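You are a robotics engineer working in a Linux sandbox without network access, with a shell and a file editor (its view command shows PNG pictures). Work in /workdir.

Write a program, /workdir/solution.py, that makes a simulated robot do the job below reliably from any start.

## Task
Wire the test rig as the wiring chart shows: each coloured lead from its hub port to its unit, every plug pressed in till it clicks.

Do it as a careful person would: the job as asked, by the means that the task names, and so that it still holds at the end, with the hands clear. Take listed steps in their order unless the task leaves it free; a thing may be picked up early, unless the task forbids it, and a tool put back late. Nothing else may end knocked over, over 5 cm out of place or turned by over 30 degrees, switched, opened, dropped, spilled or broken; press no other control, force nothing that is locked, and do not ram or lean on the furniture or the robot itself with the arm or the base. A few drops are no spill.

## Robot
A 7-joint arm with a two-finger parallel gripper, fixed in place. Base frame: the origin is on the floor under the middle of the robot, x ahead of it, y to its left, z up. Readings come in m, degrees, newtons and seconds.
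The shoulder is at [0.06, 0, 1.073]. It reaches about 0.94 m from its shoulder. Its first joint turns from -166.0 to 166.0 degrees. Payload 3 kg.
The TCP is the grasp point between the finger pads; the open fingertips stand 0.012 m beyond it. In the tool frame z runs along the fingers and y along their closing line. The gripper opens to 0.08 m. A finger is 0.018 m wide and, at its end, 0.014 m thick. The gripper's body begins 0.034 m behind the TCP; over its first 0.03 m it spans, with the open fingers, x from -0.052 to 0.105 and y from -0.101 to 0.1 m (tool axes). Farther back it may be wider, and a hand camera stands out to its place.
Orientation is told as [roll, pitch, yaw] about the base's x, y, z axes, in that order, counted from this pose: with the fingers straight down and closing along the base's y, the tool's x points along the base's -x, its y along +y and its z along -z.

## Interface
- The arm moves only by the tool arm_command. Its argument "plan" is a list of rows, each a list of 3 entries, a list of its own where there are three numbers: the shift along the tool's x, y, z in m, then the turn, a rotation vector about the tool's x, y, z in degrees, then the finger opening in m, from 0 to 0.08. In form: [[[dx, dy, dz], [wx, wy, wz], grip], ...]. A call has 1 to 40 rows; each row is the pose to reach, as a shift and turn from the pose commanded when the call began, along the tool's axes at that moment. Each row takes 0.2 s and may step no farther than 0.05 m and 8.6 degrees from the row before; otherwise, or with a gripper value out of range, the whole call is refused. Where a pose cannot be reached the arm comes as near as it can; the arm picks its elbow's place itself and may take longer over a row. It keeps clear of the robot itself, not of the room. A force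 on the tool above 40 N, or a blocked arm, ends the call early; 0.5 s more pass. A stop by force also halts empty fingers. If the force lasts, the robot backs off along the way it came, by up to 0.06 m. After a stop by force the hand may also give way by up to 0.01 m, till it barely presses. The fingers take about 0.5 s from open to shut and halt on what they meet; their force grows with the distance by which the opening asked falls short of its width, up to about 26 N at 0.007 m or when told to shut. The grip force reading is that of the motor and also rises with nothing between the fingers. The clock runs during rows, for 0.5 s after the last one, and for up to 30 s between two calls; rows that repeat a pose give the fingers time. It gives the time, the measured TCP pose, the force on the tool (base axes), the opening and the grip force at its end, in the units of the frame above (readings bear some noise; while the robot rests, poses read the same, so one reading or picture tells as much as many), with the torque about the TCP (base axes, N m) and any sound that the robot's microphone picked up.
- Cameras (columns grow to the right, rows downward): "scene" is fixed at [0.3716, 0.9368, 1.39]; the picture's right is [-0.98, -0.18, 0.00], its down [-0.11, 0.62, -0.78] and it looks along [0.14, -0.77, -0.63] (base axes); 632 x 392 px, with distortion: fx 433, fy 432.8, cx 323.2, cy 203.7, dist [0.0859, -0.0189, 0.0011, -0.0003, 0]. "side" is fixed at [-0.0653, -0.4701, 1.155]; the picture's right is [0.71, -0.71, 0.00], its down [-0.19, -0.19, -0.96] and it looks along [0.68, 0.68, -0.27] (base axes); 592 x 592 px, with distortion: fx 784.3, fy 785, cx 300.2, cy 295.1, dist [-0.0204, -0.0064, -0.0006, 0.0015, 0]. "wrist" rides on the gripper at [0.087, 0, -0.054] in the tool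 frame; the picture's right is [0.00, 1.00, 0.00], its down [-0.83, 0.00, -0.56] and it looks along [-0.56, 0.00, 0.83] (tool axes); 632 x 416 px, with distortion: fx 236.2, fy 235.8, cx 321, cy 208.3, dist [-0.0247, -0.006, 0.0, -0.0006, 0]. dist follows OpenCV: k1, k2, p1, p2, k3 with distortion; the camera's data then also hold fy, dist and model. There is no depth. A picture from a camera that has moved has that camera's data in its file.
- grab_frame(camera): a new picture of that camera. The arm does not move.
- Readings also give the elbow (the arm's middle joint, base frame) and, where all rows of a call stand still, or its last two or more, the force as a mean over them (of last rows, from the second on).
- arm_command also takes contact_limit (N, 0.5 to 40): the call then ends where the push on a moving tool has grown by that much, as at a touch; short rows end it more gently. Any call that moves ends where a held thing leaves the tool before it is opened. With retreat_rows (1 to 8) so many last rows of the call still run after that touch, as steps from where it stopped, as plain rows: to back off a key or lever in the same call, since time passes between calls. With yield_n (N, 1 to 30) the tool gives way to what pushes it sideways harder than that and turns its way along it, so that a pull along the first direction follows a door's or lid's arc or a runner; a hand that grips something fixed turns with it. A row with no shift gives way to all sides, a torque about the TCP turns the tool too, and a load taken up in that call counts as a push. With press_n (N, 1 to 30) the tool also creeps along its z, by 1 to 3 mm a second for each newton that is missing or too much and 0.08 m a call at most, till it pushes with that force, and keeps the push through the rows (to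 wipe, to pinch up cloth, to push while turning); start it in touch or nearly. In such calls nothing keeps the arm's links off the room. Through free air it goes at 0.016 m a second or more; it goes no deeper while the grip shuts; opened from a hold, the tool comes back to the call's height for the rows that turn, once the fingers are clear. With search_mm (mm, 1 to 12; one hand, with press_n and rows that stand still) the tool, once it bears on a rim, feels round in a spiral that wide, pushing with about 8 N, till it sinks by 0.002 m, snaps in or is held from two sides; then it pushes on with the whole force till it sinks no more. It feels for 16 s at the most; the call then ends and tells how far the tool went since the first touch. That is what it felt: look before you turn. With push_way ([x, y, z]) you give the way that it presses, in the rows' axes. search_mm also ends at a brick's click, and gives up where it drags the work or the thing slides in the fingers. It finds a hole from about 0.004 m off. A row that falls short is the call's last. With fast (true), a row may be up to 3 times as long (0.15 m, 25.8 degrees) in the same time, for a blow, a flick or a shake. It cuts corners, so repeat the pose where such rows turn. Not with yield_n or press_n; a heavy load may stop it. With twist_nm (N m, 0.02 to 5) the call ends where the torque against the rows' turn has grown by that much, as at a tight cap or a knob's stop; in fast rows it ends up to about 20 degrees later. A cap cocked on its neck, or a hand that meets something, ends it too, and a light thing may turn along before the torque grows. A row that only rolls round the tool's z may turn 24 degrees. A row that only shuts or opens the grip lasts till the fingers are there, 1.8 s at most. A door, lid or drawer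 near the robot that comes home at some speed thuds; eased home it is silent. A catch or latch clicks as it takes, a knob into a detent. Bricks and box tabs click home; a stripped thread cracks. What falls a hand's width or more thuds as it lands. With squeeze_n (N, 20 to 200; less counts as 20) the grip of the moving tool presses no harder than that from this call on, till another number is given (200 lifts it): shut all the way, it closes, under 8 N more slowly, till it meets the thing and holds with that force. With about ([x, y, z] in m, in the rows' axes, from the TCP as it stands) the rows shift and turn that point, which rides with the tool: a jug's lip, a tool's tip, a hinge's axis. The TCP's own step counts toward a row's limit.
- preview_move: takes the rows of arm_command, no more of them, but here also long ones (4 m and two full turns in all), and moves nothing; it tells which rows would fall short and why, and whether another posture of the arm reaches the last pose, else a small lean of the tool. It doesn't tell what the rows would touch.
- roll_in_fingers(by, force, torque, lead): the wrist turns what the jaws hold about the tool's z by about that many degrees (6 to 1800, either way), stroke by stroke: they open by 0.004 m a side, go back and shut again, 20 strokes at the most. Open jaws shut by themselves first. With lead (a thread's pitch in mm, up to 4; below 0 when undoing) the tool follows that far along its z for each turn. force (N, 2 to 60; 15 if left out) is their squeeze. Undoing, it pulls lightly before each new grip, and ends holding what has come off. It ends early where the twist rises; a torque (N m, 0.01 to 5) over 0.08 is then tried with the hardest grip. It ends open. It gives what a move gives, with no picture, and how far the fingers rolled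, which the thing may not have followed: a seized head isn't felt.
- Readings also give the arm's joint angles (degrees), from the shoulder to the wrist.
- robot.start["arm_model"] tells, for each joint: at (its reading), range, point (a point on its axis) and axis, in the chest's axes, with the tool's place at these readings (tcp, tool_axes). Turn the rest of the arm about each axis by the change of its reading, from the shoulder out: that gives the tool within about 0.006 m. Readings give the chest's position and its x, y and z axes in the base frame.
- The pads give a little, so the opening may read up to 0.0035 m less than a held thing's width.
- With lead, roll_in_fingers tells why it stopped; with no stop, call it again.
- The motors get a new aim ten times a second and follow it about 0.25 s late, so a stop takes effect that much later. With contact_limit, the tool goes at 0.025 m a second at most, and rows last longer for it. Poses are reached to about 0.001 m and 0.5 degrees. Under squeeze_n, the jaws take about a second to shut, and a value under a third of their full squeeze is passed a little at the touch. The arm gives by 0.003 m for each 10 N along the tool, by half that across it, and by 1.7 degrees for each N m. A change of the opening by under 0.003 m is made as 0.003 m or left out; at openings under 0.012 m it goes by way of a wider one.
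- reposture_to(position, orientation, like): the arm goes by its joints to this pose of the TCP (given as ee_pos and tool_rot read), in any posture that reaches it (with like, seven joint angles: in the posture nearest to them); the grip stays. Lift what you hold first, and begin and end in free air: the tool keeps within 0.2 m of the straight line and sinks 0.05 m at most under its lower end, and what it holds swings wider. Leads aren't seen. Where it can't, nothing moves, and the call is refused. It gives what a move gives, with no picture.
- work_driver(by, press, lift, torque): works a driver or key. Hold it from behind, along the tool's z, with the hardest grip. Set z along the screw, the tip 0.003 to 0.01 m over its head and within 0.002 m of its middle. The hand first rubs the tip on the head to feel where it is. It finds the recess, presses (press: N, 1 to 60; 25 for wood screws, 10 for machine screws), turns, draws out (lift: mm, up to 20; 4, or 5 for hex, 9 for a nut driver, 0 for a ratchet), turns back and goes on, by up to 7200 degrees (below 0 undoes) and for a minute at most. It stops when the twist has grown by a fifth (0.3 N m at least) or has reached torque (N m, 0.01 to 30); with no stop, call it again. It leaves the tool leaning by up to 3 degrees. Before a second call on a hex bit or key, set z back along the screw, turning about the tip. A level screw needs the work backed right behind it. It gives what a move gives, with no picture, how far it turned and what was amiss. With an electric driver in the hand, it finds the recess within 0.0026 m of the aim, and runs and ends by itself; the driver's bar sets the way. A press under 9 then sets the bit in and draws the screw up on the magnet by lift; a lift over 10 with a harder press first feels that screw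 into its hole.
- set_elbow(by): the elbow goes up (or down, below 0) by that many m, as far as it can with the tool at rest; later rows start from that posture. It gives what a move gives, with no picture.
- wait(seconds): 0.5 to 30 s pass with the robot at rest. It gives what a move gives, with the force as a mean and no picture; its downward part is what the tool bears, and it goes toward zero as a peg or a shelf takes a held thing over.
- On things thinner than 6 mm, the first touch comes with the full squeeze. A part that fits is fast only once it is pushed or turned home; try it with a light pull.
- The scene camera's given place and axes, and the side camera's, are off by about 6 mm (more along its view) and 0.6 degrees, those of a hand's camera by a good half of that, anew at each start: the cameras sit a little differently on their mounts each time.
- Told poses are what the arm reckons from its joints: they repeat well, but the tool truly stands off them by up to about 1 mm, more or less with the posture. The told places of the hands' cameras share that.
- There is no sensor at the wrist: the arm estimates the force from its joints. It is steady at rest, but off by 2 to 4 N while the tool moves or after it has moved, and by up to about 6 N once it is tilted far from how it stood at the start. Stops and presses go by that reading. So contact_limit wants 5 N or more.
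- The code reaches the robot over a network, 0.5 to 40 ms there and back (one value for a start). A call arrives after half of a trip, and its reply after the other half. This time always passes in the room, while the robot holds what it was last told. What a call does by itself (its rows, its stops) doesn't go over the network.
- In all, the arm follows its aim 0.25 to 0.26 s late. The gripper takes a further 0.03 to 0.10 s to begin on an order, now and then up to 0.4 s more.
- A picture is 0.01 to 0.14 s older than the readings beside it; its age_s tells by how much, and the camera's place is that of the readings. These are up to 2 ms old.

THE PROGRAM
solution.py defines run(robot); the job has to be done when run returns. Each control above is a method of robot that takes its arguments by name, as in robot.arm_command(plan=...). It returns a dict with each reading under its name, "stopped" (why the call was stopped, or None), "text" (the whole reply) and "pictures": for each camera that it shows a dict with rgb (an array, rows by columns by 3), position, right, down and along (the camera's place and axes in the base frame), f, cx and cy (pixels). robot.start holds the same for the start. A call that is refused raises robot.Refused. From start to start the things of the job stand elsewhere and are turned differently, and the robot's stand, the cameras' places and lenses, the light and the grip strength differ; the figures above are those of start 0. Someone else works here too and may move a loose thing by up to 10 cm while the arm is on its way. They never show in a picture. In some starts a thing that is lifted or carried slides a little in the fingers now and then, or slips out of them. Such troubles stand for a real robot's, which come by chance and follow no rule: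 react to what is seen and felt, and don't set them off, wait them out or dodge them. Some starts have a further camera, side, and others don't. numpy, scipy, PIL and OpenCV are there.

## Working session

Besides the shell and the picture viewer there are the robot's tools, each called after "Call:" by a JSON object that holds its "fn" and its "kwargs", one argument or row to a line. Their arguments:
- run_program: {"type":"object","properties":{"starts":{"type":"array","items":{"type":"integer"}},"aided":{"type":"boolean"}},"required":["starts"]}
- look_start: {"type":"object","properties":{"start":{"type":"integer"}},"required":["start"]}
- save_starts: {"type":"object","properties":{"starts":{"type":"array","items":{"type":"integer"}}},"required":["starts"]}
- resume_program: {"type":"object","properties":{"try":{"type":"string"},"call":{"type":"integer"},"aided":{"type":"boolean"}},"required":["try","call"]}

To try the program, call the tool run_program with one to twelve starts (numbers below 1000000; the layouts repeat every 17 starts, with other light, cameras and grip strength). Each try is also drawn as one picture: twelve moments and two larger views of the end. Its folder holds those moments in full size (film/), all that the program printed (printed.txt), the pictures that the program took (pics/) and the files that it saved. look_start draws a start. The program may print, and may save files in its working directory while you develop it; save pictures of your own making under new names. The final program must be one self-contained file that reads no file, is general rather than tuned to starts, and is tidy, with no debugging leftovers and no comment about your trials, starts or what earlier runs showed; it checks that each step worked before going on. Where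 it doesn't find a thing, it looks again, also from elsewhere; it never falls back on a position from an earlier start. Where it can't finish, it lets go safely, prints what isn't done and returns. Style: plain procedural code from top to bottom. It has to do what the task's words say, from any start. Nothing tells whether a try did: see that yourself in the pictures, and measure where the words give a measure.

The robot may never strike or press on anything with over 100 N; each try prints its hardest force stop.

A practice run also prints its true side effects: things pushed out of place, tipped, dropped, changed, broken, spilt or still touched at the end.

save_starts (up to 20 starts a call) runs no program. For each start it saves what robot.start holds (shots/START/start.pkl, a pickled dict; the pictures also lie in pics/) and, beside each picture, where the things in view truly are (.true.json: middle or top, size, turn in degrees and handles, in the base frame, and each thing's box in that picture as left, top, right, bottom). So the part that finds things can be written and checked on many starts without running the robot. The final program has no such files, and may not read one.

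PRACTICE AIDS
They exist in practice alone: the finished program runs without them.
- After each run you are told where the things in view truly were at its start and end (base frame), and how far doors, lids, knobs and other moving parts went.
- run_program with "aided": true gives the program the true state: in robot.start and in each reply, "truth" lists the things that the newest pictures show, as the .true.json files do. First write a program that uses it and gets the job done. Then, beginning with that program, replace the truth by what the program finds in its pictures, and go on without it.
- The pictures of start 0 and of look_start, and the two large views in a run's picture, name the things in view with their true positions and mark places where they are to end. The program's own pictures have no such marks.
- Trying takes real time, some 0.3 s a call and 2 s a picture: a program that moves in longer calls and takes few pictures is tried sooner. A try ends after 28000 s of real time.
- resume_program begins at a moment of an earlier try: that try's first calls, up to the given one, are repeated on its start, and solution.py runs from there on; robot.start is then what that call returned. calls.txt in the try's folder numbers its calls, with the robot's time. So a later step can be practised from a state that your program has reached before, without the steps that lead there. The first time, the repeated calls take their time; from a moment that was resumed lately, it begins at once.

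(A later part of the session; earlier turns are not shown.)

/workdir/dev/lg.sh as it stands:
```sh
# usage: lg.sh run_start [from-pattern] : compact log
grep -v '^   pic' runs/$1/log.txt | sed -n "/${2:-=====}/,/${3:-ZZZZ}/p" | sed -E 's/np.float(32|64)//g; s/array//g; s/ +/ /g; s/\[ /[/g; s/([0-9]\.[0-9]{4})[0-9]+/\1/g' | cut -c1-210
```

```bash
cd /workdir && for s in "green5_126 felt" "green5_260 felt" "green5_330 felt" "red0_470 felt" "yellow8_624 felt"; do set -- $s; echo "## $1"; sh dev/lg.sh 013_start1 $1 $2 | sed -n '/carried/,/felt/p' | head -9; done
```

```text
## green5_126
 true carried green rig [-0.0366 0.1045 0.0436] tool [-0.0005 -0.0001 0.0129] yaw -90 tilt 22
 . 163.6 [-0.0428 0.1046 0.025 ] [0.0, -28.0, 4.6] F [1.7 -2. -1.7] w 0.0143 43.3 q [67, 45, -29, 108, 6, 9, 38] 
 . 164.3 [-0.0429 0.1047 0.024 ] [0.0, -27.9, 4.6] F [2.4 -2.1 -1.5] w 0.0143 43.2 q [67, 46, -29, 108, 6, 9, 38] 
 . 166.6 [-0.0602 0.1032 0.0304] [0.2, -28.7, 4.4] F [12.9 -2.1 -3. ] w 0.0143 43.0 q [70, 44, -31, 112, 6, 7, 40] 
 . 167.3 [-0.0602 0.1032 0.0304] [0.2, -28.7, 4.4] F [12.9 -2.1 -2.8] w 0.0143 43.1 q [70, 44, -31, 112, 6, 7, 40] 
 true wiped green rig [-0.0528 0.1028 0.0196] tool [-0.0013 -0.0004 0.013 ] yaw -90 tilt 20
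 . 168.7 [-0.0629 0.104 0.0469] [0.0, -27.9, 4.6] F [2. -0.5 -3.5] w 0.0143 42.9 q [71, 41, -31, 113, 6, 9, 39] 
 . 170.6 [0.0045 0.1044 0.0356] [0.0, -27.9, 4.6] F [1.2 -1.8 -1.5] w 0.0143 43.1 q [61, 48, -26, 98, 6, 14, 35] 
 . 171.5 [0.0044 0.1048 0.0348] [0.1, -28.0, 4.6] F [0.2 -2. 3.3] w 0.0143 42.7 q [61, 49, -26, 98, 7, 14, 35] 
## green5_260
 true carried green rig [-0.0376 0.1048 0.0456] tool [0.0043 0.0003 0.0073] yaw -90 tilt 19
 . 285.2 [-0.0371 0.1047 0.0235] [-0.2, -28.1, 5.9] F [2. -0.4 -1.5] w 0.0144 42.9 q [63, 44, -26, 108, -2, 8, 44] 
 . 286.0 [-0.0373 0.1047 0.0234] [-0.2, -28.1, 5.9] F [1.9 -0.4 -1.4] w 0.0144 43.0 q [63, 44, -26, 108, -2, 8, 44] 
 . 288.3 [-0.0549 0.1031 0.0291] [0.1, -28.6, 5.6] F [11.6 -2.4 -2.5] w 0.0144 42.9 q [66, 42, -28, 112, -2, 6, 45] 
 . 289.0 [-0.0549 0.1032 0.0291] [0.1, -28.6, 5.6] F [11.6 -2.2 -2.3] w 0.0144 43.2 q [66, 42, -28, 112, -2, 6, 45] 
 true wiped green rig [-0.0549 0.1035 0.0206] tool [0.004 0.0003 0.0075] yaw -90 tilt 19
 . 290.4 [-0.0572 0.1039 0.0459] [0.0, -27.9, 5.7] F [2. -0.7 -2.6] w 0.0144 42.9 q [66, 40, -28, 113, -3, 8, 45] 
 . 292.3 [0.0108 0.1039 0.0364] [0.1, -28.0, 5.6] F [0.7 -1.5 1.7] w 0.0144 43.1 q [57, 47, -22, 98, -1, 13, 40] 
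 . 293.2 [0.0105 0.104 0.0351] [0.1, -28.0, 5.6] F [0.9 -2.1 0.6] w 0.0144 43.5 q [57, 47, -22, 98, -1, 13, 40] 
## green5_330
 true carried green rig [-0.0378 0.1042 0.0446] tool [0.0055 0.0005 0.0085] yaw -90 tilt 18
 . 356.5 [-0.0358 0.1042 0.0245] [0.3, -27.8, 7.1] F [0.6 -0.7 -1.7] w 0.0143 42.8 q [56, 42, -20, 109, -17, 8, 53] 
 . 357.2 [-0.0364 0.1047 0.0246] [0.3, -27.8, 7.1] F [1. -0.9 -1.8] w 0.0148 6.8 q [56, 42, -20, 109, -17, 8, 53] 
 . 359.5 [-0.0578 0.1041 0.0284] [0.2, -27.9, 7.1] F [4.1 -2.2 -2.1] w 0.0148 7.2 q [60, 39, -23, 113, -18, 6, 55] 
 . 360.4 [-0.058 0.1041 0.0285] [0.2, -28.1, 7.1] F [5.6 -2.5 -2. ] w 0.0143 42.9 q [61, 39, -23, 113, -18, 6, 56] 
 true wiped green rig [-0.0559 0.1045 0.0186] tool [0.0028 0.0003 0.0097] yaw -90 tilt 1
 . 361.8 [-0.0567 0.1042 0.0471] [0.2, -27.9, 7.1] F [1.6 -1.3 -1.5] w 0.0143 42.9 q [60, 37, -23, 114, -18, 8, 54] 
 . 363.7 [0.0096 0.1042 0.0356] [0.2, -27.9, 7.1] F [3. -0.2 -2.1] w 0.0143 42.5 q [50, 45, -16, 100, -15, 12, 48] 
 . 364.6 [0.0097 0.1041 0.0355] [0.3, -27.9, 7.1] F [2. -1.1 2.7] w 0.0143 42.6 q [51, 45, -16, 100, -15, 12, 48] 
## red0_470
 true carried red rig [-0.041 0.1035 0.0436] tool [0.001 0. 0.0103] yaw 102 tilt 14
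 . 491.4 [-0.0443 0.104 0.0218] [0.5, -27.6, 7.0] F [2.1 -1.9 -2.5] w 0.0116 43.0 q [66, 44, -27, 111, 8, 6, 34] 
 . 492.2 [-0.0442 0.104 0.0221] [0.5, -27.6, 7.0] F [1.9 -1.9 -2.6] w 0.0116 43.0 q [66, 44, -27, 111, 8, 6, 34] 
 . 494.3 [-0.0624 0.1029 0.0285] [0.6, -28.2, 6.9] F [9.9 0.1 -2. ] w 0.0116 43.2 q [70, 42, -29, 115, 8, 4, 35] 
 . 495.0 [-0.0624 0.1029 0.0285] [0.6, -28.2, 6.9] F [9.7 -0.1 -1.9] w 0.0116 43.2 q [70, 42, -29, 115, 8, 4, 35] 
 true wiped red rig [-0.0583 0.1027 0.0196] tool [0.0006 -0.0003 0.0098] yaw 101 tilt 12
 . 496.3 [-0.0646 0.1041 0.0455] [0.2, -27.5, 7.1] F [1.4 -2. -3.4] w 0.0116 42.7 q [71, 39, -31, 116, 8, 7, 35] 
 . 497.9 [-0.1017 0.1038 0.0347] [0.2, -27.5, 7.1] F [1.4 -1.3 -0.9] w 0.0116 42.7 q [76, 38, -32, 122, 8, 3, 38] 
 . 498.8 [-0.1018 0.104 0.032 ] [0.2, -27.6, 7.1] F [1.5 -1.4 0.6] w 0.0116 42.6 q [76, 38, -32, 122, 8, 3, 38] 
## yellow8_624
 true carried yellow rig [-0.0385 -0.052 0.0446] tool [0.0008 -0.0005 0.0125] yaw -90 tilt 17
 . 664.5 [-0.0426 -0.051 0.0275] [0.0, -27.9, 8.5] F [3.7 -2. 1.4] w 0.0143 43.0 q [49, 34, -18, 126, 22, -5, 4] 
 . 665.2 [-0.0428 -0.0508 0.0273] [0.0, -27.9, 8.5] F [3.4 -2.1 1.2] w 0.0143 43.4 q [49, 34, -18, 126, 22, -5, 4] 
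 . 667.5 [-0.0608 -0.0514 0.0317] [0.3, -28.9, 8.1] F [15. 0.4 -1.9] w 0.0143 42.9 q [50, 32, -18, 130, 23, -8, 4] 
 . 668.2 [-0.0608 -0.0514 0.0316] [0.3, -28.9, 8.1] F [15. 0.4 -1.8] w 0.0143 43.7 q [50, 32, -18, 130, 23, -8, 4] 
 true wiped yellow rig [-0.0556 -0.0516 0.0206] tool [0.0007 -0.0003 0.0122] yaw -90 tilt 16
 . 669.5 [-0.0637 -0.0511 0.0484] [0.2, -27.9, 8.3] F [1.4 -0.6 -1.6] w 0.0143 43.0 q [53, 30, -21, 131, 23, -5, 4] 
 . 671.5 [0.0039 -0.0508 0.0374] [0.2, -27.9, 8.3] F [0.8 -0.6 -2.1] w 0.0143 43.2 q [47, 38, -19, 117, 21, 0, 4] 
 . 672.4 [0.0039 -0.0508 0.0358] [0.2, -28.0, 8.3] F [1.8 -0.8 0.3] w 0.0143 43.4 q [46, 38, -19, 117, 21, 0, 4] 
```

```bash
cd /workdir && sh dev/lg.sh 013_start1 yellow8_624 yellow8_766 | sed -n '/ENTERED/,$p' | cut -c1-190 | tail -62
```

```text
 . 701.5 [0.0226 -0.0527 0.0317] [0.3, -28.6, 7.7] F [-0.2 -3.2 16. ] w 0.0143 42.7 q [45, 40, -18, 113, 21, 0, 4] 
lean 0.0105 depth 4.0 [-0.2 -3.2 16. ] [-0.01 0.29 -0.13] set()
 . 703.9 [0.0224 -0.0524 0.0309] [0.4, -28.8, 7.6] F [-1.2 -0.4 13.7] w 0.0143 43.2 q [45, 41, -19, 113, 24, 0, 2] 
 true rocked yellow rig [0.028 -0.0533 0.0196] tool [0.0006 -0.0009 0.0126] yaw -90 tilt 17
 . 704.8 [0.0224 -0.0524 0.0309] [0.4, -28.8, 7.6] F [-3.5 -1.1 18.8] w 0.0143 43.2 q [45, 41, -19, 113, 24, 0, 2] 
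lean 0.0115 depth 4.8 [-3.5 -1.1 18.8] [-0.11 0.16 -0.33] set()
 . 707.1 [0.0222 -0.0524 0.0304] [0.4, -29.1, 7.7] F [-1.3 -4.3 17.3] w 0.0143 42.6 q [45, 41, -18, 113, 24, 0, 2] 
 true rocked yellow rig [0.028 -0.0533 0.0196] tool [0.0002 -0.001 0.0122] yaw -90 tilt 16
 . 708.0 [0.0222 -0.0524 0.0304] [0.4, -29.0, 7.6] F [-3.7 -4.9 21.6] w 0.0143 42.7 q [45, 41, -18, 113, 24, 0, 2] 
lean 0.013 depth 5.3 [-3.7 -4.9 21.6] [0.17 0.08 -0.03] set()
 . 710.3 [0.0216 -0.0522 0.0297] [0.2, -29.6, 7.9] F [-1.9 -3.3 18.9] w 0.0143 42.6 q [45, 41, -18, 113, 24, 0, 2] 
 true rocked yellow rig [0.0271 -0.0522 0.0186] tool [0.0007 -0. 0.0124] yaw -90 tilt 15
 . 711.3 [0.0215 -0.0522 0.0297] [0.2, -29.7, 7.9] F [-2. -3.7 23.1] w 0.0143 43.1 q [45, 41, -18, 113, 24, 0, 2] 
lean 0.0145 depth 6.0 [-2. -3.7 23.1] [0.11 -0.11 0. ] set()
 . 713.6 [0.0206 -0.0525 0.0291] [0.3, -29.6, 7.9] F [-4.7 -3.2 22.5] w 0.0143 42.1 q [45, 41, -18, 114, 24, 0, 2] 
 true rocked yellow rig [0.026 -0.053 0.0186] tool [0.0005 -0.0006 0.0118] yaw -91 tilt 13
 . 714.5 [0.0206 -0.0525 0.0291] [0.3, -29.6, 7.8] F [-6.1 -3.6 26. ] w 0.0143 43.0 q [45, 41, -18, 114, 24, 0, 2] 
lean 0.016 depth 6.6 [-6.1 -3.6 26. ] [0.16 -0.04 0.16] set()
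 . 716.8 [0.0175 -0.0522 0.0263] [0.3, -29.5, 7.8] F [-12.2 -2.4 21.2] w 0.0143 42.8 q [46, 41, -18, 114, 26, -1, 0] 
 true rocked yellow rig [0.024 -0.0528 0.0166] tool [-0.0009 -0.0005 0.0116] yaw -91 tilt 7
 . 717.7 [0.0173 -0.0522 0.0265] [0.1, -28.6, 7.9] F [-6.6 -1.9 -1. ] w 0.0143 42.8 q [46, 41, -19, 114, 26, 0, 0] 
lean 0 depth 9.2 [-6.6 -1.9 -1. ] [0.09 -0.14 0. ] set()
 . 719.5 [0.0204 -0.0526 0.0517] [-0.7, -28.1, 8.4] F [1.8 -0.1 -18.3] w 0.0143 42.9 q [49, 38, -23, 114, 25, 3, 1] 
 . 721.9 [-0.0998 -0.0519 0.1 ] [-0.1, -9.8, 8.3] F [0.3 0.1 -16.9] w 0.0146 42.8 q [62, 18, -33, 130, 15, 25, 9] 
track failed
 . 725.0 [-0.1441 0.0059 0.0418] [2.2, -1.1, 8.0] F [1. 1.2 4. ] w 0.0141 43.3 q [63, 25, -27, 128, 26, 29, 7] 
NOT FOLLOWED stopped in row 10: the force on the tool passed its limit at 40 N (the readings are from after the stop); the commanded pose is now the measured one []
 . 726.0 [-0.143 0.0052 0.0416] [2.8, -1.2, 8.2] F [1.4 -0.6 3.7] w 0.0141 43.4 q [62, 25, -26, 128, 27, 29, 6] 
NOT FOLLOWED stopped in row 1: the force on the tool changed by as much as was asked; the commanded pose now lies on the row's line, as far along as the tool got []
 . 727.6 [-0.1428 0.0056 0.0411] [2.5, -1.1, 8.2] F [1.6 -0.2 0. ] w 0.026 0.1 q [62, 25, -27, 128, 26, 29, 6] 
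 . 729.3 [-0.1458 0.0023 0.122 ] [1.4, -0.8, 8.1] F [1.6 0.2 -2.3] w 0.026 0.0 q [67, 14, -33, 128, 14, 38, 15] 
===== yellow8_729
 . 730.6 [-0.1444 0.0751 0.1199] [-1.9, 10.4, 7.5] F [0.3 -0.3 -0.5] w 0.08 0.1 q [68, 25, -30, 111, 19, 58, 19] 
 . 732.3 [-0.1454 -0.0657 0.1242] [-1.7, 10.5, 7.5] F [1.8 -0.4 -1.8] w 0.08 0.0 q [63, 15, -37, 124, 13, 54, 9] 
track failed
track 20 [0.0037 -3.2161 1.7118]
track 20 [0.0058 0.0207 0.0071]
fit yellow [-0.0076 -0.0363 0.0103] [0.9793 -0.173 -0.1054] -0.312 0.6063 [0.6901 0.7799]
plug yellow [-0.0071 -0.0365 0.0104] [0.98 -0.17 -0.08] roll -0.22 cost 2.4 err [-1.7 -0.5 0.7] 2 17
fit yellow [-0.0104 -0.0906 -0.0015] [0.0996 -0.4628 -0.8808] 0.1565 0.5819 [0.5851 0.1082]
fit yellow [-0.0891 -0.0444 0.0063] [0.9171 -0.0709 0.3924] 0.8557 0.5604 [0.3758 0.3377]
fit yellow [-0.0537 -0.0673 0.0132] [-0.5012 0.8357 -0.2244] 0.9584 0.5248 [0.3456 0.4668]
 . 739.7 [-0.0222 -0.0363 0.1587] [2.6, 11.2, 159.2] F [0.8 0.5 -1.9] w 0.0238 0.0 q [61, 3, -21, 134, -15, 39, -107] 
 . 741.6 [-0.0289 -0.0287 0.0589] [9.6, 25.0, -177.6] F [1.6 -0. -1.4] w 0.0238 0.1 q [68, 17, -28, 138, -49, 19, -91] 
last look [0.6535] [1.0214 0.0043 -0.2526] tool z [0.405 -0.1755 -0.8973] y [-0.1554 -0.9803 0.1216]
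plug yellow [-0.0061 -0.0361 0.0089] [0.98 -0.14 -0.11] roll -0.19 cost 2.1 err [-0.8 0.1 -0.8] 0 18
 . 743.6 [-0.0142 -0.0361 0.0228] [7.6, 23.2, -177.5] F [0.8 -1. -0.8] w 0.0238 0.1 q [64, 24, -27, 136, -48, 12, -93] 
 . 744.9 [-0.0145 -0.0362 0.0158] [7.7, 23.2, -177.5] F [2.1 -1.1 0.2] w 0.0238 0.1 q [64, 25, -27, 135, -49, 11, -92] 
 . 745.9 [-0.0145 -0.0362 0.016 ] [7.6, 23.0, -177.6] F [2.4 -0.9 0.1] w 0.0122 43.5 q [64, 25, -27, 135, -48, 12, -92] 
held {'colour': 'yellow', 'side': 0, 'pivot': ([-0.0015, 0. , 0.0056]), 'angle': (60.0862), 'length': (0.0335)}
 true picked yellow rig [-0.0041 -0.0385 0.0116] tool [0.0081 0.0002 0.0083] yaw -145 tilt 83
 . 749.8 [-0.0269 -0.0195 0.4087] [7.7, 23.2, -177.5] F [2. -0.2 -3.7] w 0.0122 43.4 q [67, -15, -18, 119, -29, 67, -122] 
 . 754.0 [-0.1975 -0.0038 0.4006] [-2.4, -5.6, 26.8] F [1. -0. -1.7] w 0.0123 43.0 q [52, -31, 3, 132, -2, 75, 29] 
 . 755.7 [-0.2184 -0.0016 0.3994] [-1.8, -14.3, 7.8] F [0.6 0.2 -3.4] w 0.0122 42.4 q [47, -37, 12, 137, -4, 71, 51] 
 . 759.6 [-0.0809 -0.0502 0.1395] [-1.8, -4.7, 7.3] F [-0.2 -0.4 -0.5] w 0.0122 43.5 q [35, -3, 5, 146, -6, 33, 38] 
track 15 [-2.1017 -0.488 0.2656]
stance None None
 . 762.5 [-0.1522 -0.0773 0.0058] [-1.6, 0.5, 7.7] F [1. -0.1 -0.5] w 0.0122 43.0 q [36, 11, 4, 157, -8, 12, 41] 
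 . 763.9 [-0.1524 -0.0783 -0.0183] [-1.6, 0.5, 7.8] F [1.5 -0.9 -0.6] w 0.0122 42.2 q [38, 16, 2, 156, -10, 8, 43] 
 . 764.9 [-0.1524 -0.0783 -0.0183] [-1.6, 0.5, 7.8] F [1.5 -0.9 -0.6] w 0.0241 0.0 q [38, 16, 2, 156, -10, 8, 43] thud, thud
 . 766.6 [-0.1514 -0.0761 0.0637] [-1.6, 0.5, 7.8] F [-0.1 -0.4 -0.5] w 0.0241 0.0 q [34, 0, 7, 158, -2, 23, 36] 
===== yellow8_766
```

```bash
cd /workdir && cat > dev/wipes.py <<'E'
import glob,re
for f in sorted(glob.glob('runs/01[0-3]*/log.txt')):
    L=[l for l in open(f) if l.startswith('   . ') or 'true wiped' in l]
    out=[]
    for i,l in enumerate(L):
        if 'true wiped' in l:
            g=[re.search(r' w (\S+) (\S+)',x).groups() for x in L[i-4:i] if ' w ' in x]
            if len(g)==4: out.append(f"{l.split()[2][0]}{g[0][0][3:]}>{g[1][0][3:]}:{float(g[1][1]):.0f}/{float(g[2][1]):.0f}t{l.split()[-1]}")
    print(f[5:-8],g[0][1] if out else '',' '.join(out))
E
python3 dev/wipes.py
```

```text
011_start0 25.9 b164>164:26/3t6 b096>096:26/26t28 b096>096:26/26t31 b096>096:26/26t35
011_start3 25.7 b162>168:4/4t0 b095>098:4/3t8
011_start6 26.1 b165>165:26/3t0 b095>095:26/3t6
012_start0 26.3 b162>168:4/4t2 b094>1:4/4t3 g144>148:4/3t2 g144>144:26/3t11 r112>12:4/4t0 r114>12:4/4t2 y138>146:4/5t11 y14>14:26/26t16 y14>14:26/26t57 y146>146:26/4t2 y146>146:26/4t2 w104>104:26/4t3 w108>116:4/3t0
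012_start3 25.9 b162>168:4/4t0 b165>165:26/4t1 g143>148:4/4t2 r112>118:4/4t1 r112>118:4/4t5 y143>148:4/4t2 y123>129:4/4t1 w104>104:26/4t1 w109>109:26/4t1
012_start5 33.7 b163>17:6/5t0 b164>169:5/5t2 g143>148:5/6t2 g123>129:5/5t30 g123>129:6/5t14 r111>111:34/6t3 r116>116:34/4t4 y142>148:6/6t1 y125>125:34/5t4 w101>109:5/5t0 w104>111:5/4t2
012_start6 26.3 b162>17:4/5t1 b165>165:26/4t2 g143>151:4/4t1 g124>13:4/4t22 g143>149:4/4t0 r113>113:26/4t2 r116>116:26/26t8 y146>146:26/4t1 y143>149:4/4t7 w103>108:5/4t0 w108>116:5/3t1
013_start1 43.0 b16>167:7/8t4 b163>169:7/6t2 g143>143:43/43t20 g144>144:43/43t19 g143>148:7/7t1 g123>129:6/6t0 r11>118:8/7t2 r116>116:43/43t12 r11>118:8/8t4 y143>143:43/43t16
013_start13 38.2 b161>161:38/5t3 b174>182:6/38t14 b164>164:38/37t17 b164>172:6/5t7 g143>143:38/6t1 g125>125:38/5t1 r112>112:38/6t1 r12>12:38/0t1 r112>12:6/6t2 y143>143:38/6t2 y125>125:38/38t18 y122>122:38/6t7 w101>109:6/7t7
013_start15 38.6 b162>162:39/6t3 b165>165:39/39t14 b162>171:7/6t2 g142>148:6/6t1 g139>148:6/7t12 r11>119:7/7t0 r116>125:7/7t1 y142>148:6/7t2 y122>128:7/6t4 w101>107:7/6t1 w107>116:7/5t1
013_start7 25.6 b161>167:4/4t4 b165>169:4/4t4 g144>144:26/3t2 g125>129:3/4t5 r112>12:5/5t6 r114>12:4/4t4 y144>144:26/4t2 y123>129:3/3t4 w103>108:4/4t1 w104>104:26/4t1
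013_start8 37.2 b162>162:37/6t1 b165>165:37/5t5 g143>143:37/5t0 g145>143:37/37t8 r111>111:38/6t1 r114>121:6/6t2 y143>143:37/6t3 y143>15:6/6t1 w102>102:37/6t0 w109>109:36/7t3
```

```bash
cd /workdir && sed -n 1,40p runs/013_start15/calls.txt | cut -c1-150; cat > solution.py <<'E'
def run(robot):
    def g(w):
        r = robot.arm_command(plan=[[[0,0,0],[0,0,0],w]])
        return r["gripper_width"], r["grasp_force"], [l for l in r['text'].split('\n') if l.split(':')[0] not in r]
    print(robot.start["gripper_width"])
    notes=set()
    for off in (-0.0002,-0.0003,-0.0004,-0.0006,-0.0008,-0.0012,-0.002,0.0,-0.0001):
        out=[]
        for k in range(4):
            w,f,_=g(0)
            a=g(w+off); b=g(w+off)
            notes|=set(a[2]+b[2])
            out.append(f"{w:.4f}>{a[0]:.4f}:{a[1]:.0f}/{b[1]:.0f}")
        print(off,' '.join(out))
    print(list(notes)[:5])
E
```

```text
1 0.1 s grab_frame
2 4.6 s arm_command
3 4.6 s grab_frame
4 6.9 s arm_command
5 6.9 s grab_frame
6 9.5 s arm_command
7 9.5 s grab_frame
8 12.7 s arm_command
9 12.7 s grab_frame
10 15.9 s arm_command
11 16.0 s grab_frame
12 17.8 s arm_command
13 17.8 s grab_frame
14 24.2 s arm_command
15 24.2 s grab_frame
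16 25.8 s arm_command
17 25.8 s grab_frame
18 32.0 s arm_command
19 32.0 s grab_frame
20 33.8 s arm_command
21 35.3 s arm_command
22 36.2 s arm_command
23 37.1 s arm_command
24 41.5 s arm_command
25 45.2 s arm_command
26 49.1 s arm_command
27 49.1 s grab_frame
28 50.9 s arm_command
29 51.0 s grab_frame
30 52.8 s arm_command
31 53.5 s arm_command
32 56.1 s arm_command
33 57.0 s arm_command
34 58.3 s arm_command
35 60.3 s arm_command
36 61.2 s arm_command
37 62.1 s arm_command
38 63.0 s arm_command
39 63.9 s arm_command
40 64.9 s arm_command
```

Call:
{"fn": "resume_program", "kwargs": {
  "try": "013_start15",
  "call": 23
}}

```text
start 15: the program ran to its end; ended at 130 s after 108 calls; force stops 0; side effects: rig blue lead b is still touched; picture: runs/014_start15/film.png
truly, at the start (base frame, m): red lead middle [0.708, 0.067, 0.757]; red plug middle [0.732, 0.167, 0.76], turned 179.0 degrees; red plug middle [0.688, 0.167, 0.76], turned 179.0 degrees; yellow lead middle [0.462, 0.071, 0.757]; yellow plug middle [0.486, 0.172, 0.76], turned 179.0 degrees; yellow plug middle [0.442, 0.173, 0.76], turned 179.0 degrees; green lead middle [0.79, 0.066, 0.757]; green plug middle [0.814, 0.167, 0.76], turned 179.0 degrees; green plug middle [0.77, 0.168, 0.76], turned 179.0 degrees; white lead middle [0.544, 0.069, 0.757]; white plug middle [0.568, 0.172, 0.76], turned 179.0 degrees; white plug middle [0.524, 0.172, 0.76], turned 179.0 degrees; blue lead middle [0.626, 0.068, 0.757]; blue plug middle [0.65, 0.168, 0.759], turned 179.0 degrees; blue plug middle [0.606, 0.168, 0.759], turned 179.0 degrees; leads tray middle [0.626, 0.092, 0.77], turned 179.0 degrees
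truly, at the end (base frame, m): red lead middle [0.709, 0.067, 0.757]; red plug middle [0.732, 0.167, 0.76], turned 180.0 degrees; red plug middle [0.689, 0.167, 0.76], turned 179.0 degrees; yellow lead middle [0.463, 0.072, 0.757]; yellow plug middle [0.486, 0.173, 0.76], turned 180.0 degrees; yellow plug middle [0.442, 0.173, 0.76], turned 180.0 degrees; green lead middle [0.791, 0.066, 0.757]; green plug middle [0.814, 0.167, 0.76], turned -180.0 degrees; green plug middle [0.77, 0.168, 0.76], turned 180.0 degrees; white lead middle [0.546, 0.07, 0.757]; white plug middle [0.568, 0.172, 0.76], turned 180.0 degrees; white plug middle [0.524, 0.172, 0.76], turned 180.0 degrees; blue lead middle [0.627, 0.069, 0.757]; blue plug middle [0.65, 0.168, 0.759], turned 180.0 degrees; blue plug middle [0.605, 0.169, 0.759], turned 179.0 degrees; leads tray middle [0.628, 0.092, 0.77], turned 179.0 degrees
0.0162
-0.0002 0.0162>0.0162:39/39 0.0162>0.0162:39/39 0.0162>0.0162:39/40 0.0162>0.0162:39/39
-0.0003 0.0162>0.0162:39/39 0.0162>0.0162:40/39 0.0162>0.0162:39/39 0.0162>0.0162:39/38
-0.0004 0.0162>0.0162:39/39 0.0162>0.0162:39/39 0.0162>0.0162:39/39 0.0162>0.0162:39/39
-0.0006 0.0162>0.0168:6/6 0.0162>0.0168:7/6 0.0162>0.0168:7/6 0.0162>0.0168:7/6
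-0.0008 0.0162>0.0168:7/6 0.0162>0.0168:6/6 0.0162>0.0168:6/6 0.0162>0.0168:6/7
-0.0012 0.0162>0.0168:10/10 0.0162>0.0168:10/9 0.0162>0.0168:10/10 0.0162>0.0168:10/10
-0.002 0.0162>0.0165:13/13 0.0162>0.0165:14/14 0.0162>0.0165:14/13 0.0162>0.0165:13/14
0.0 0.0162>0.0168:2/3 0.0162>0.0168:15/4 0.0162>0.0168:3/3 0.0162>0.0168:3/3
-0.0001 0.0162>0.0168:3/3 0.0162>0.0165:4/5 0.0162>0.0168:3/3 0.0162>0.0168:3/2
[]
```

```bash
cd /workdir && python3 dev/sm.py 013_start15 013_start13 | cut -c1-200 | head -40; for r in 013_start15 013_start13 013_start7; do grep -E "^held|true (picked|carried|wiped)|^stance" runs/$r/log.txt | sed -E 's/np.float(32|64)//g; s/array//g; s/ +/ /g; s/([0-9]\.[0-9]{4})[0-9]+/\1/g' | grep -B4 -E "wiped.*tilt ([5-9]|[1-9][0-9])$"; done
```

```text
# 013_start15
  15 blue7_15   look0.81 NF@35 r-0.0 c1.2 side1 a44 |0/28 w3 f-0.1 in(0,0) <snap15>
  71 blue4_71   look0.75 r0.23 c1.8 sideNone a50
  92 blue4_92   look0.78 r-0.02 c-0.0 side1 a45 |0/28 w14 f0.5
 186 blue4_186  look0.75 r0.2 c1.0 side1 a45 |0/28 w2 f0.0 in(0,0) <snap10>
 221 green5_221 TRK! look0.82 r0.0 c1.1 side1 a45 |0/28 w1 f0.6 in(0,0) <snap14>
 277 green2_277 look0.80 r0.53 c4.3 side1 a44 |0/28 w12 f-0.1 in(0,-1) R R <snap25> R
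 333 red6_333   look0.55 r-0.0 c1.1 side1 a45 |0/28 w0 f0.5 in(0,0) <snap14>
 388 red0_388   look0.57 NF@399 r0.02 c0.2 side1 a45 |0/28 w1 f0.8 in(0,0) <snap13>
 426 yellow8_426 look0.90 r0.0 c1.1 side1 a45 |0/28 w2 f-0.0 in(0,0) <snap12>
 482 yellow1_482 look0.67 r0.69 c4.4 side0 a55 |90/20 w4 f0.2 in(0,0) <snap16> R
 526 white9_526 look0.95 r-0.0 c1.1 side1 a45 |30/28 w1 f-0.4 in(0,0) <snap13>
 584 white3_584 look0.82 r0.83 c0.1 side1 a44 |0/28 w1 f-0.4 in(0,0) <snap15> !doubts {9: 1.7} end 627.5
# 013_start13
  15 blue7_15   look0.68 r-0.0 c1.4 side1 a44 |0/28 w3 f-0.6 in(0,0) <snap15> R
  77 blue4_77   look0.80 r-0.09 c0.3 side1 a44 |0/28 NF@99 w14 NF@109
 111 blue4_111  look0.83 r0.16 c0.4 sideNone a44 NF@131
 134 blue4_134  look0.87 r0.03 c0.0 side1 a45 |0/28 w17 f1.2
 230 blue4_230  look0.84 r0.16 c0.4 sideNone a44
 252 blue4_252  look0.86 r0.04 c0.1 side1 a44 |0/28 w7 f-0.7 in(0,0) <snap21> R
 291 green5_291 look0.74 r-0.0 c1.3 side1 a44 |0/28 w1 f-0.5 in(0,0) <snap14>
 347 green2_347 look0.82 r0.86 c2.0 side0 a45 |-90/28 w1 f0.0 in(0,0) <snap14>
 385 red6_385   look0.55 NF@406 r0.0 c1.3 side1 a44 |0/28 w1 f0.3 in(0,0) <snap12>
 441 red0_441   look0.84 r0.35 c0.2 side1 a44 |0/28 NF@464 w1 NF@474
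 477 red0_477   look0.83 r0.17 c0.0 side1 a40 |0/28 w2 f1.2 in(0,0) <snap14>
 514 yellow8_514 look0.76 r-0.0 c1.3 side1 a44 |0/28 w2 f0.1 in(0,0) <snap15>
 572 yellow1_572 look0.75 r0.78 c2.2 side0 a45 |90/28 w18 f-0.1 NF@672
 675 yellow1_675 look0.79 r0.52 c2.7 side0 a45 |-90/28 w7 f-1.0 in(0,0) <snap24> R
 719 white9_719 look0.95 r0.0 c1.4 side1 a44 NF@752 NF@759
 762 white9_762 look0.84 NF@773 NF@774 !blocked
 776 white9_776 look0.85 NF@787 r-0.16 c1.2 side1 a50 NF@797 NF@804
 806 white9_806 look0.93 r-0.06 c0.5 side1 a54 NF@825
 834 white9_834 look0.80 r0.59 c-0.1 side1 a45 NF@855 NF@860
 863 white9_863 <thud@866> look0.89 r0.0 c4.0 side1 a74 |30/28 t46 w7 f-0.1 in(0,0) <snap21> R
 935 white3_935 nograsp
 939 white3_939 look0.87 nograsp NF@954 !doubts {7: 0.9, 5: 0.8, 9: 0.7}
 963 white3_963 nograsp
 968 white3_968 look0.88 nograsp
 982 white9_982 !anew
 987 white9_987 !anew
held {'colour': 'blue', 'side': 1, 'pivot': ([0.0012, 0. , 0.0018]), 'angle': (45.2582), 'length': (0.0273)}
 true picked blue rig [-0.1526 -0.0375 -0.028 ] tool [0.004 0.0008 0.0043] yaw 97 tilt 54
stance 0 28
 true carried blue rig [-0.039 -0.1038 0.042 ] tool [ 0.0037 -0.0001 0.0048] yaw 91 tilt 14
 true wiped blue rig [-0.0551 -0.1046 0.017 ] tool [ 0.0037 -0.0001 0.0043] yaw 90 tilt 14
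--
held {'colour': 'green', 'side': 1, 'pivot': ([-0.0039, -0. , 0.0069]), 'angle': (44.7037), 'length': (0.0312)}
 true picked green rig [-0.1226 0.0662 -0.021 ] tool [-0.0005 -0.0003 0.0093] yaw -76 tilt 49
stance 0 28
 true carried green rig [-0.0357 0.0004 0.043 ] tool [-0.0007 -0.0002 0.0131] yaw -90 tilt 46
 true wiped green rig [-0.0514 0.0008 0.017 ] tool [-0.0053 0.0002 0.0149] yaw -90 tilt 12
held {'colour': 'blue', 'side': 1, 'pivot': ([-0.0003, 0. , 0.0033]), 'angle': (44.7875), 'length': (0.0278)}
 true picked blue rig [-0.1541 -0.0385 -0.0287] tool [0.004 0.0001 0.006 ] yaw 112 tilt 58
stance 0 28
 true carried blue rig [-0.041 -0.1045 0.0433] tool [ 0.0046 -0.0004 0.0065] yaw 101 tilt 19
 true wiped blue rig [-0.0535 -0.1045 0.0163] tool [ 0.002 -0.0005 0.009 ] yaw 90 tilt 14
--
held {'colour': 'blue', 'side': 1, 'pivot': ([-0.0001, 0. , 0.0031]), 'angle': (45.2576), 'length': (0.0281)}
 true picked blue rig [-0.1531 0.0375 -0.0247] tool [ 0.0043 -0. 0.007 ] yaw 72 tilt 40
stance 0 28
 true carried blue rig [-0.04 -0.1034 0.0433] tool [ 0.0048 -0.0004 0.0058] yaw 91 tilt 18
 true wiped blue rig [-0.0562 -0.1037 0.0183] tool [ 0.0041 -0.0002 0.007 ] yaw 90 tilt 17
--
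held {'colour': 'blue', 'side': 1, 'pivot': ([0.0007, 0. , 0.0023]), 'angle': (44.9790), 'length': (0.0275)}
 true picked blue rig [-0.154 0.0381 -0.0247] tool [ 0.0044 -0.0005 0.0049] yaw 75 tilt 41
stance 0 28
 true carried blue rig [-0.0399 -0.1044 0.0433] tool [ 0.0042 -0.0003 0.005 ] yaw 92 tilt 19
 true wiped blue rig [-0.0551 -0.1032 0.0143] tool [0.001 0.0003 0.0094] yaw 90 tilt 7
--
held {'colour': 'yellow', 'side': 0, 'pivot': ([-0.0001, 0. , 0.0031]), 'angle': (45.1001), 'length': (0.0319)}
 true picked yellow rig [-0.1427 -0.0117 -0.0237] tool [ 0.006 -0.0001 0.0076] yaw -12 tilt 54
stance 90 28
 true carried yellow rig [-0.0364 0.0522 0.0453] tool [0.0057 0.0001 0.0077] yaw 0 tilt 20
 true wiped yellow rig [-0.053 0.0509 0.0203] tool [ 0.0051 -0.0003 0.0084] yaw 0 tilt 18
held {'colour': 'yellow', 'side': 0, 'pivot': ([-0.0057, -0. , 0.0088]), 'angle': (45.2840), 'length': (0.0313)}
 true picked yellow rig [-0.1485 -0.0749 -0.0297] tool [-0.0014 -0.0009 0.0154] yaw 5 tilt 74
stance -90 28
 true carried yellow rig [-0.0335 0.0512 0.0443] tool [-0.0014 0. 0.0152] yaw -1 tilt 25
 true wiped yellow rig [-0.051 0.0507 0.0183] tool [-0.0056 -0.0007 0.017 ] yaw 0 tilt 7
--
held {'colour': 'white', 'side': 1, 'pivot': ([-0.0016, 0. , 0.0089]), 'angle': (74.7201), 'length': (0.0321)}
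 true picked white rig [-0.1706 -0.0508 -0.0367] tool [ 0.0066 -0. 0.0101] yaw 85 tilt 90
stance 30 28
 true carried white rig [-0.0404 -0.0526 0.0443] tool [ 0.0057 -0.0001 0.0135] yaw 50 tilt 18
 true wiped white rig [-0.0601 -0.053 0.0183] tool [ 0.0024 -0.0002 0.0146] yaw 45 tilt 7
held {'colour': 'green', 'side': 0, 'pivot': ([0.0003, 0. , 0.0027]), 'angle': (45.1201), 'length': (0.0322)}
 true picked green rig [-0.1616 0.0935 -0.0241] tool [0.0084 0.0003 0.0051] yaw 161 tilt 61
stance -90 28
 true carried green rig [-0.0374 0.0003 0.0469] tool [0.0077 0.0006 0.0053] yaw 180 tilt 19
 true wiped green rig [-0.0563 0.0005 0.0199] tool [0.0053 0.0009 0.0074] yaw 180 tilt 5
held {'colour': 'red', 'side': 1, 'pivot': ([-0.0061, 0. , 0.0091]), 'angle': (44.8544), 'length': (0.0291)}
 true picked red rig [-0.0747 -0.2293 -0.0321] tool [-0.0005 -0.0008 0.012 ] yaw 154 tilt 90
stance 0 28
 true carried red rig [-0.0415 0.051 0.0439] tool [-0.0001 -0.0004 0.0116] yaw -90 tilt 17
 true wiped red rig [-0.0599 0.0525 0.0169] tool [-0.0015 0.0003 0.0132] yaw -90 tilt 6
```

```bash
cd /workdir && sh dev/lg.sh 013_start13 blue4_77 blue4_111 | sed -n '/held/,$p' | cut -c1-260; grep -A1 -B1 'NOT FOLL' runs/013_start13/log.txt | sed -E 's/ +/ /g' | grep -v '^--' | cut -c1-330 | sed -n '7,40p'
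```

```text
held {'colour': 'blue', 'side': 1, 'pivot': ([-0.0003, 0. , 0.0033]), 'angle': (44.7875), 'length': (0.0278)}
 true picked blue rig [-0.1541 -0.0385 -0.0287] tool [0.004 0.0001 0.006 ] yaw 112 tilt 58
 . 92.0 [-0.1149 -0.1036 0.0801] [-0.1, -9.9, 28.8] F [2.4 2.8 -2.3] w 0.0174 38.1 q [22, 16, 14, 134, -15, 20, 22] 
track 21 [0.1229 -0.2255 -0.0292]
stance 0 28
 . 93.9 [-0.0399 -0.1039 0.0512] [0.0, -28.2, 29.0] F [-0.4 -0.1 -0.7] w 0.0174 38.4 q [43, 29, -11, 126, -34, -4, 41] 
track 16 [0.0383 0.2665 -0.025 ]
 true carried blue rig [-0.041 -0.1045 0.0433] tool [0.0046 -0.0004 0.0065] yaw 101 tilt 19
 . 95.8 [-0.0402 -0.1041 0.0204] [0.0, -28.2, 29.0] F [-0.4 0.5 0.6] w 0.0174 38.1 q [47, 34, -14, 124, -34, -7, 43] 
 . 97.0 [-0.0402 -0.1041 0.0204] [0.0, -28.2, 29.1] F [-0.5 0.5 0.6] w 0.0182 6.3 q [47, 34, -14, 124, -34, -7, 43] 
 . 99.4 [-0.0561 -0.1041 0.0253] [0.0, -28.7, 28.8] F [0.4 1. 0.8] w 0.0164 38.0 q [51, 32, -18, 128, -33, -10, 43] 
NOT FOLLOWED stopped in row 8: the held thing left the tool; the commanded pose is now the measured one []
 . 100.2 [-0.0561 -0.1039 0.0252] [0.0, -28.7, 28.8] F [0.6 1.1 0.8] w 0.0164 38.1 q [51, 32, -18, 128, -33, -10, 43] 
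 true wiped blue rig [-0.0535 -0.1045 0.0163] tool [0.002 -0.0005 0.009 ] yaw 90 tilt 14
 . 101.5 [-0.0589 -0.1045 0.0431] [-0.1, -27.9, 28.9] F [-0.9 0.8 -0.4] w 0.0164 38.5 q [48, 29, -15, 129, -34, -6, 42] 
 . 103.2 [-0.059 -0.1042 0.0732] [-0.1, -27.9, 28.9] F [-0.2 0.5 -0.4] w 0.0164 37.9 q [45, 24, -11, 130, -34, -2, 41] 
 . 104.7 [-0.1 -0.104 0.1008] [0.1, -10.1, 29.0] F [0.8 0.9 -0.2] w 0.0164 37.6 q [22, 15, 15, 131, -13, 24, 19] 
track 23 [-0.4216 -0.8706 -0.1335]
 . 107.4 [-0.1507 -0.04 0.0056] [0.0, 0.1, 28.8] F [0.7 0.6 1.4] w 0.0164 38.6 q [29, 26, 15, 130, -16, 24, 28] 
 . 109.2 [-0.1499 -0.0399 -0.0164] [0.0, 0.1, 28.8] F [0.5 0.5 2.1] w 0.0164 38.5 q [30, 29, 13, 129, -17, 22, 30] 
NOT FOLLOWED stopped in row 1: the force on the tool changed by as much as was asked; the commanded pose now lies on the row's line, as far along as the tool got []
 . 110.2 [-0.1509 -0.0399 -0.0165] [0.0, 0.1, 28.8] F [0.9 0.4 1.6] w 0.0283 0.0 q [30, 29, 13, 129, -17, 22, 30] 
 . 111.9 [-0.1501 -0.0404 0.0649] [0.0, 0.1, 28.8] F [0.5 1.4 -0.5] w 0.0283 0.1 q [26, 18, 19, 131, -11, 31, 25] 
===== blue4_111
 . 131.3 [-0.1506 0.0394 -0.019 ] [0.0, 0.1, 28.8] F [1.3 0.4 2.3] w 0.0177 37.7 q [45, 32, 7, 123, -9, 24, 32] 
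NOT FOLLOWED stopped in row 1: the force on the tool changed by as much as was asked; the commanded pose now lies on the row's line, as far along as the tool got []
 . 132.2 [-0.1506 0.0393 -0.019 ] [0.0, 0.1, 28.8] F [1.1 0.4 1.8] w 0.0296 0.0 q [45, 32, 7, 123, -9, 24, 32] 
 . 406.6 [-0.0624 -0.2621 -0.0238] [0.1, 45.2, -91.7] F [0.1 0.5 0. ] w 0.0226 0.1 q [54, 48, -42, 116, 99, 68, 37] 
NOT FOLLOWED stopped in row 4: the force on the tool changed by as much as was asked; the commanded pose now lies on the row's line, as far along as the tool got []
 . 407.5 [-0.0625 -0.262 -0.0238] [0.0, 45.2, -91.7] F [ 0. 0.6 -0.2] w 0.0112 38.0 q [54, 48, -42, 116, 99, 68, 37] 
 . 464.4 [-0.0599 0.1039 0.0251] [-0.1, -28.1, 27.8] F [1.7 2.5 0.4] w 0.0135 0.1 q [89, 43, -30, 115, 21, 4, 21] 
NOT FOLLOWED stopped in row 8: the held thing left the tool; the commanded pose is now the measured one []
 . 465.6 [-0.0598 0.1037 0.0251] [-0.1, -28.0, 27.8] F [ 1.2 2.5 -0.5] w 0.0117 36.9 q [89, 43, -30, 115, 21, 4, 21] 
 . 474.8 [-0.1497 -0.0036 -0.0118] [0.0, 0.1, 28.3] F [1.2 0.1 1. ] w 0.0117 37.0 q [77, 32, -24, 126, 30, 26, 1] 
NOT FOLLOWED stopped in row 1: the force on the tool changed by as much as was asked; the commanded pose now lies on the row's line, as far along as the tool got []
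 . 475.7 [-0.1499 -0.0037 -0.0117] [0.0, 0.1, 28.3] F [ 1.2 -0. 1.1] w 0.0239 0.1 q [77, 32, -24, 126, 30, 26, 1] 
 . 672.8 [-0.1508 -0.076 -0.0159] [-0.1, -0.1, 29.1] F [0.5 0.1 2.6] w 0.0125 38.3 q [56, 27, -11, 133, 14, 20, 3] 
NOT FOLLOWED stopped in row 1: the force on the tool changed by as much as was asked; the commanded pose now lies on the row's line, as far along as the tool got []
 . 673.6 [-0.1508 -0.076 -0.0159] [-0.1, -0.1, 29.2] F [ 0.4 -0. 1.9] w 0.0244 0.7 q [56, 27, -11, 133, 14, 20, 3] 
 . 752.5 [-0.2199 -0.0657 0.3631] [0.3, -14.8, 29.2] F [0.2 1.6 1.8] w 0.0101 37.8 q [163, 49, -130, 136, 39, 68, -14] 
NOT FOLLOWED None []
 . 757.9 [-0.1492 -0.0339 0.0057] [-0.1, -0.1, 29.4] F [1.6 0.7 0.5] w 0.0101 37.8 q [107, 45, -56, 127, 62, 42, -22] 
 . 759.5 [-0.1491 -0.0334 -0.0115] [-0.1, -0.1, 29.5] F [1.4 0. 0.5] w 0.0101 38.4 q [105, 47, -54, 126, 63, 41, -23] 
NOT FOLLOWED stopped in row 1: the force on the tool changed by as much as was asked; the commanded pose now lies on the row's line, as far along as the tool got []
 . 760.4 [-0.1491 -0.0335 -0.0115] [-0.2, -0.1, 29.5] F [1.2 0.1 0.6] w 0.0242 0.0 q [105, 47, -54, 126, 63, 41, -23] 
 . 773.5 [-0.1368 -0.0331 -0.0103] [-15.9, -5.7, 48.7] F [-1.3 0. 3. ] w 0.0218 0.0 q [110, 50, -52, 128, 53, 26, -28] 
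NOT FOLLOWED stopped in row 3: the force on the tool changed by as much as was asked; the commanded pose now lies on the row's line, as far along as the tool got []
 . 774.8 [-0.1368 -0.0329 -0.0104] [-15.9, -5.6, 48.8] F [-1. 0. 2.7] w 0.0218 0.6 q [110, 50, -52, 128, 53, 26, -28] 
NOT FOLLOWED stopped in row 4: the force on the tool changed by as much as was asked; the commanded pose now lies on the row's line, as far along as the tool got []
! blocked
 . 787.8 [-0.1371 -0.0335 -0.0119] [-13.6, -0.9, 49.8] F [0.6 1.1 1.1] w 0.0221 0.0 q [108, 50, -53, 126, 51, 32, -29] 
NOT FOLLOWED stopped in row 4: the force on the tool changed by as much as was asked; the commanded pose now lies on the row's line, as far along as the tool got []
 . 788.9 [-0.1364 -0.0322 -0.0159] [-13.6, -0.9, 49.8] F [-0. 1.8 1.7] w 0.0221 0.0 q [108, 50, -52, 125, 51, 32, -29] 
 . 797.1 [-0.2197 -0.064 0.3635] [0.0, -14.9, 29.3] F [0.4 1.8 1. ] w 0.0104 38.0 q [163, 49, -129, 136, 39, 68, -14] 
NOT FOLLOWED None []
 . 802.4 [-0.1502 -0.0321 0.0055] [0.1, -0.1, 29.3] F [1.4 0.5 2.2] w 0.0104 38.3 q [107, 45, -56, 127, 62, 42, -22] 
 . 804.2 [-0.1496 -0.032 -0.0157] [0.0, -0.1, 29.3] F [1.9 1.8 1.9] w 0.0104 38.0 q [105, 48, -53, 126, 65, 41, -24] 
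NOT FOLLOWED stopped in row 1: the force on the tool changed by as much as was asked; the commanded pose now lies on the row's line, as far along as the tool got []
```

```bash
cd /workdir && sh dev/lg.sh 013_start1 white9_999 white9_1025 | cut -c1-220 | tail -16; sh dev/lg.sh 013_start13 white3_935 ZZZ | grep -v '^ \.' | cut -c1-200 | head -50; cat > solution.py <<'E'
def run(robot):
    def show(t,r): print(t,r['time_s'],r['ee_pos'],r['tool_rot'],r['joint angles'],r['elbow'],r['stopped'],[l for l in r['text'].split('\n') if l.split(':')[0] not in r])
    show('start',robot.start)
    show('elbow',robot.set_elbow(by=0.3))
    for k in range(2):
        show('mv',robot.arm_command(plan=[[[-0.02*i,0.03*i,0.01*i],[0,0,0],0.08] for i in range(1,11)]))
        try: show('elbow',robot.set_elbow(by=0.3))
        except robot.Refused as e: print('refused',e)
        show('mv',robot.arm_command(plan=[[[0.02*i,-0.03*i,-0.01*i],[0,0,0],0.08] for i in range(1,11)]))
E
```

```text
 . 1011.5 [0.021 -0.2574 0.129 ] [-1.6, 10.6, 7.2] F [0.8 -0.2 -0.9] w 0.08 0.1 q [5, 8, 6, 130, -2, 52, 6] 
 . 1013.2 [0.157 -0.2914 0.1286] [-1.6, 10.6, 7.1] F [1.4 -0.2 -0.1] w 0.08 0.1 q [4, 28, 4, 99, -4, 62, 3] 
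track 9 [0.702 -0.6711 0.6579]
fit white [0.0921 -0.2757 -0.0298] [0.1605 0.9867 0.0262] -0.033 0.9417 [0.9652 0.9785]
plug white [0.0919 -0.2761 -0.0298] [0.16 0.99 -0. ] roll 0.0 cost 1.1 err [-1.1 -0.4 2.7] 0 0
fit white [0.0495 -0.2689 -0.031 ] [0.1651 0.986 0.0238] 0.2357 0.9409 [0.9773 0.9896]
plug white [0.0493 -0.2694 -0.031 ] [0.16 0.99 -0. ] roll 0.0 cost 1.1 err [-0.2 -0.2 1.4] 0 0
 . 1020.0 [0.0841 -0.3109 0.0162] [-0.4, 43.2, -91.2] F [0.6 -0.8 -2.4] w 0.0219 0.0 q [-3, 31, 0, 118, 60, 52, 39] 
last look [0.9682] [0.9615 1.045 0.0908] tool z [0.1143 0.6978 -0.7071] y [0.9869 -0.1616 -0. ]
plug white [0.0924 -0.2754 -0.0305] [0.16 0.99 0. ] roll 0.0 cost 1.1 err [-0.6 0.3 2. ] 0 0
 . 1021.8 [0.088 -0.2863 -0.0121] [-0.5, 43.2, -91.1] F [0.7 -2.9 -0.8] w 0.0219 0.1 q [-1, 35, 1, 117, 63, 49, 37] 
 . 1023.1 [0.0881 -0.2865 -0.0182] [-0.4, 43.2, -91.2] F [0.6 -2.5 -1.9] w 0.0219 0.1 q [-1, 36, 1, 116, 63, 48, 37] 
 . 1023.8 [0.0881 -0.2864 -0.0181] [-0.4, 43.2, -91.2] F [0.6 -2.5 -2. ] w 0.0219 0.1 q [-1, 36, 1, 116, 63, 48, 37] 
! blocked
 . 1025.3 [0.0809 -0.3342 0.0452] [-0.4, 43.1, -91.2] F [0.9 -1.4 -1.9] w 0.0219 0.1 q [-4, 28, -2, 119, 57, 55, 41] 
===== white9_1025
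===== white3_935
track 14 [-1.0531 -0.4751 0.0305]
fit white [-0.1555 -0.0413 -0.034 ] [-0.4261 -0.867 0.2583] -0.7331 0.9389 [0.9632 0.9099]
plug white [-0.1555 -0.0414 -0.035 ] [-0.44 -0.82 0.37] roll -0.22 cost None err [-1.8 1.1 2.5] -22 -10
fit white [0.1342 0.0955 -0.0387] [-0.8492 -0.5223 0.0774] 0.2141 0.9684 [0.9193 0. ]
fit white [-0.11 0.0024 0.0001] [-0.4627 -0.2 -0.8637] -0.3873 0.879 [0.704 0.6777]
fit white [-0.115 0.0438 -0.0155] [0.4254 -0.4175 -0.803 ] 0.2498 0.8717 [0.753 0.6427]
===== white3_939
track 14 [0.5353 -0.1936 -0.0816]
fit white [-0.1561 -0.0413 -0.0328] [-0.4182 -0.8732 0.2503] 0.2175 0.9455 [0.9699 0.9046]
plug white [-0.1561 -0.0415 -0.0335] [-0.43 -0.86 0.27] roll 0.5 cost 5.1 err [-1.9 0.7 3.7] -16 6
fit white [0.1135 0.0901 -0.0251] [-0.8622 -0.488 0.136 ] 0.9836 0.9772 [0.94 0. ]
fit white [0.0232 0.0112 -0.0129] [-0.6256 0.5847 -0.5164] -0.2904 0.8967 [0.9019 0.0356]
fit white [-0.0703 0.0012 -0.0474] [0.4312 -0.1464 -0.8903] 0.0969 0.8889 [0.7705 0.6204]
last look [0.8742] [0.2835 0.1461 0.0617] tool z [-0.0986 -0.2523 -0.9626] y [-0.8981 0.4392 -0.0232]
plug white [-0.1553 -0.0414 -0.0346] [-0.41 -0.83 0.38] roll 0.62 cost None err [-1.2 1.1 2.9] -22 16
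NOT FOLLOWED None []
track 17 [0.2374 0.5463 0.1358]
seat blue 7 [0.4554 0.4894] [-0.2 1.2 3.6] 6
seat blue 4 [0.7643 0.6876] [0.3 0.6 -0.6] 4
seat green 5 [0.4904 0.4533] [4. 1. -3.4] 5
seat green 2 [0.659 0.8115] [-0.4 0.7 -0.3] 3
seat red 6 [0.7926 0.8466] [-0. -0.3 0.1] 1
seat red 0 [0.8873 0.899 ] [-0.3 0.3 -0.9] 2
seat yellow 8 [0.68 0.54] [1. -0.1 -0. ] 4
seat yellow 1 [0.7615 0.7932] [-0.2 -0.9 0.2] 4
seat white 9 [-0.2557 0.5058] [-0.6 3.3 1.6] 3
! doubts {7: 0.9, 5: 0.8, 9: 0.7}
===== white3_963
track 14 [-0.2531 -0.6713 -0.0905]
fit white [-0.1559 -0.0412 -0.0333] [-0.4237 -0.8713 0.2476] -0.0681 0.943 [0.9661 0.9143]
plug white [-0.1559 -0.0414 -0.0337] [-0.43 -0.86 0.28] roll 0.19 cost None err [-1.7 0.6 3.6] -16 0
fit white [0.1055 0.0883 -0.0207] [-0.8653 -0.4884 0.1128] 0.5913 0.9806 [0.9315 0. ]
fit white [-0.0911 0.0504 -0.064 ] [0.1725 -0.9756 -0.1354] 0.3117 0.881 [0.7494 0.7889]
fit white [0.0694 0.0229 0.0024] [0.9429 -0.1278 0.3075] -0.2055 0.8782 [0.8618 0.2871]
===== white3_968
track 14 [0.0205 0.3054 -0.0038]
fit white [-0.156 -0.0413 -0.033 ] [-0.4217 -0.8744 0.2401] -0.131 0.9474 [0.9668 0.9136]
plug white [-0.1561 -0.0414 -0.0334] [-0.43 -0.86 0.27] roll 0.1 cost 5.0 err [-1.8 0.8 3.9] -16 -2
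fit white [0.0978 0.0866 -0.0152] [-0.8721 -0.4694 0.1382] -0.3066 0.9854 [0.9374 0. ]
fit white [0.0591 -0.0329 0.0085] [0.6091 0.2613 -0.7489] 0.4665 0.8982 [0.7326 0.8319]
fit white [-0.1154 0.0505 -0.0151] [0.291 -0.8172 -0.4976] 0.4837 0.8912 [0.7979 0.6863]
last look [0.876] [0.3551 0.172 0.0646] tool z [-0.1221 -0.2444 -0.962 ] y [-0.8935 0.4491 -0.0007]
plug white [-0.1554 -0.0415 -0.0343] [-0.41 -0.84 0.36] roll 0.2 cost None err [-1.2 1.2 3.1] -21 2
===== white9_982
! anew
track 17 [0.2499 0.3297 0.075 ]
seat white 9 [-0.2618 0.5328] [-2.7 3.4 2.2] 9
===== white9_987
! anew
```

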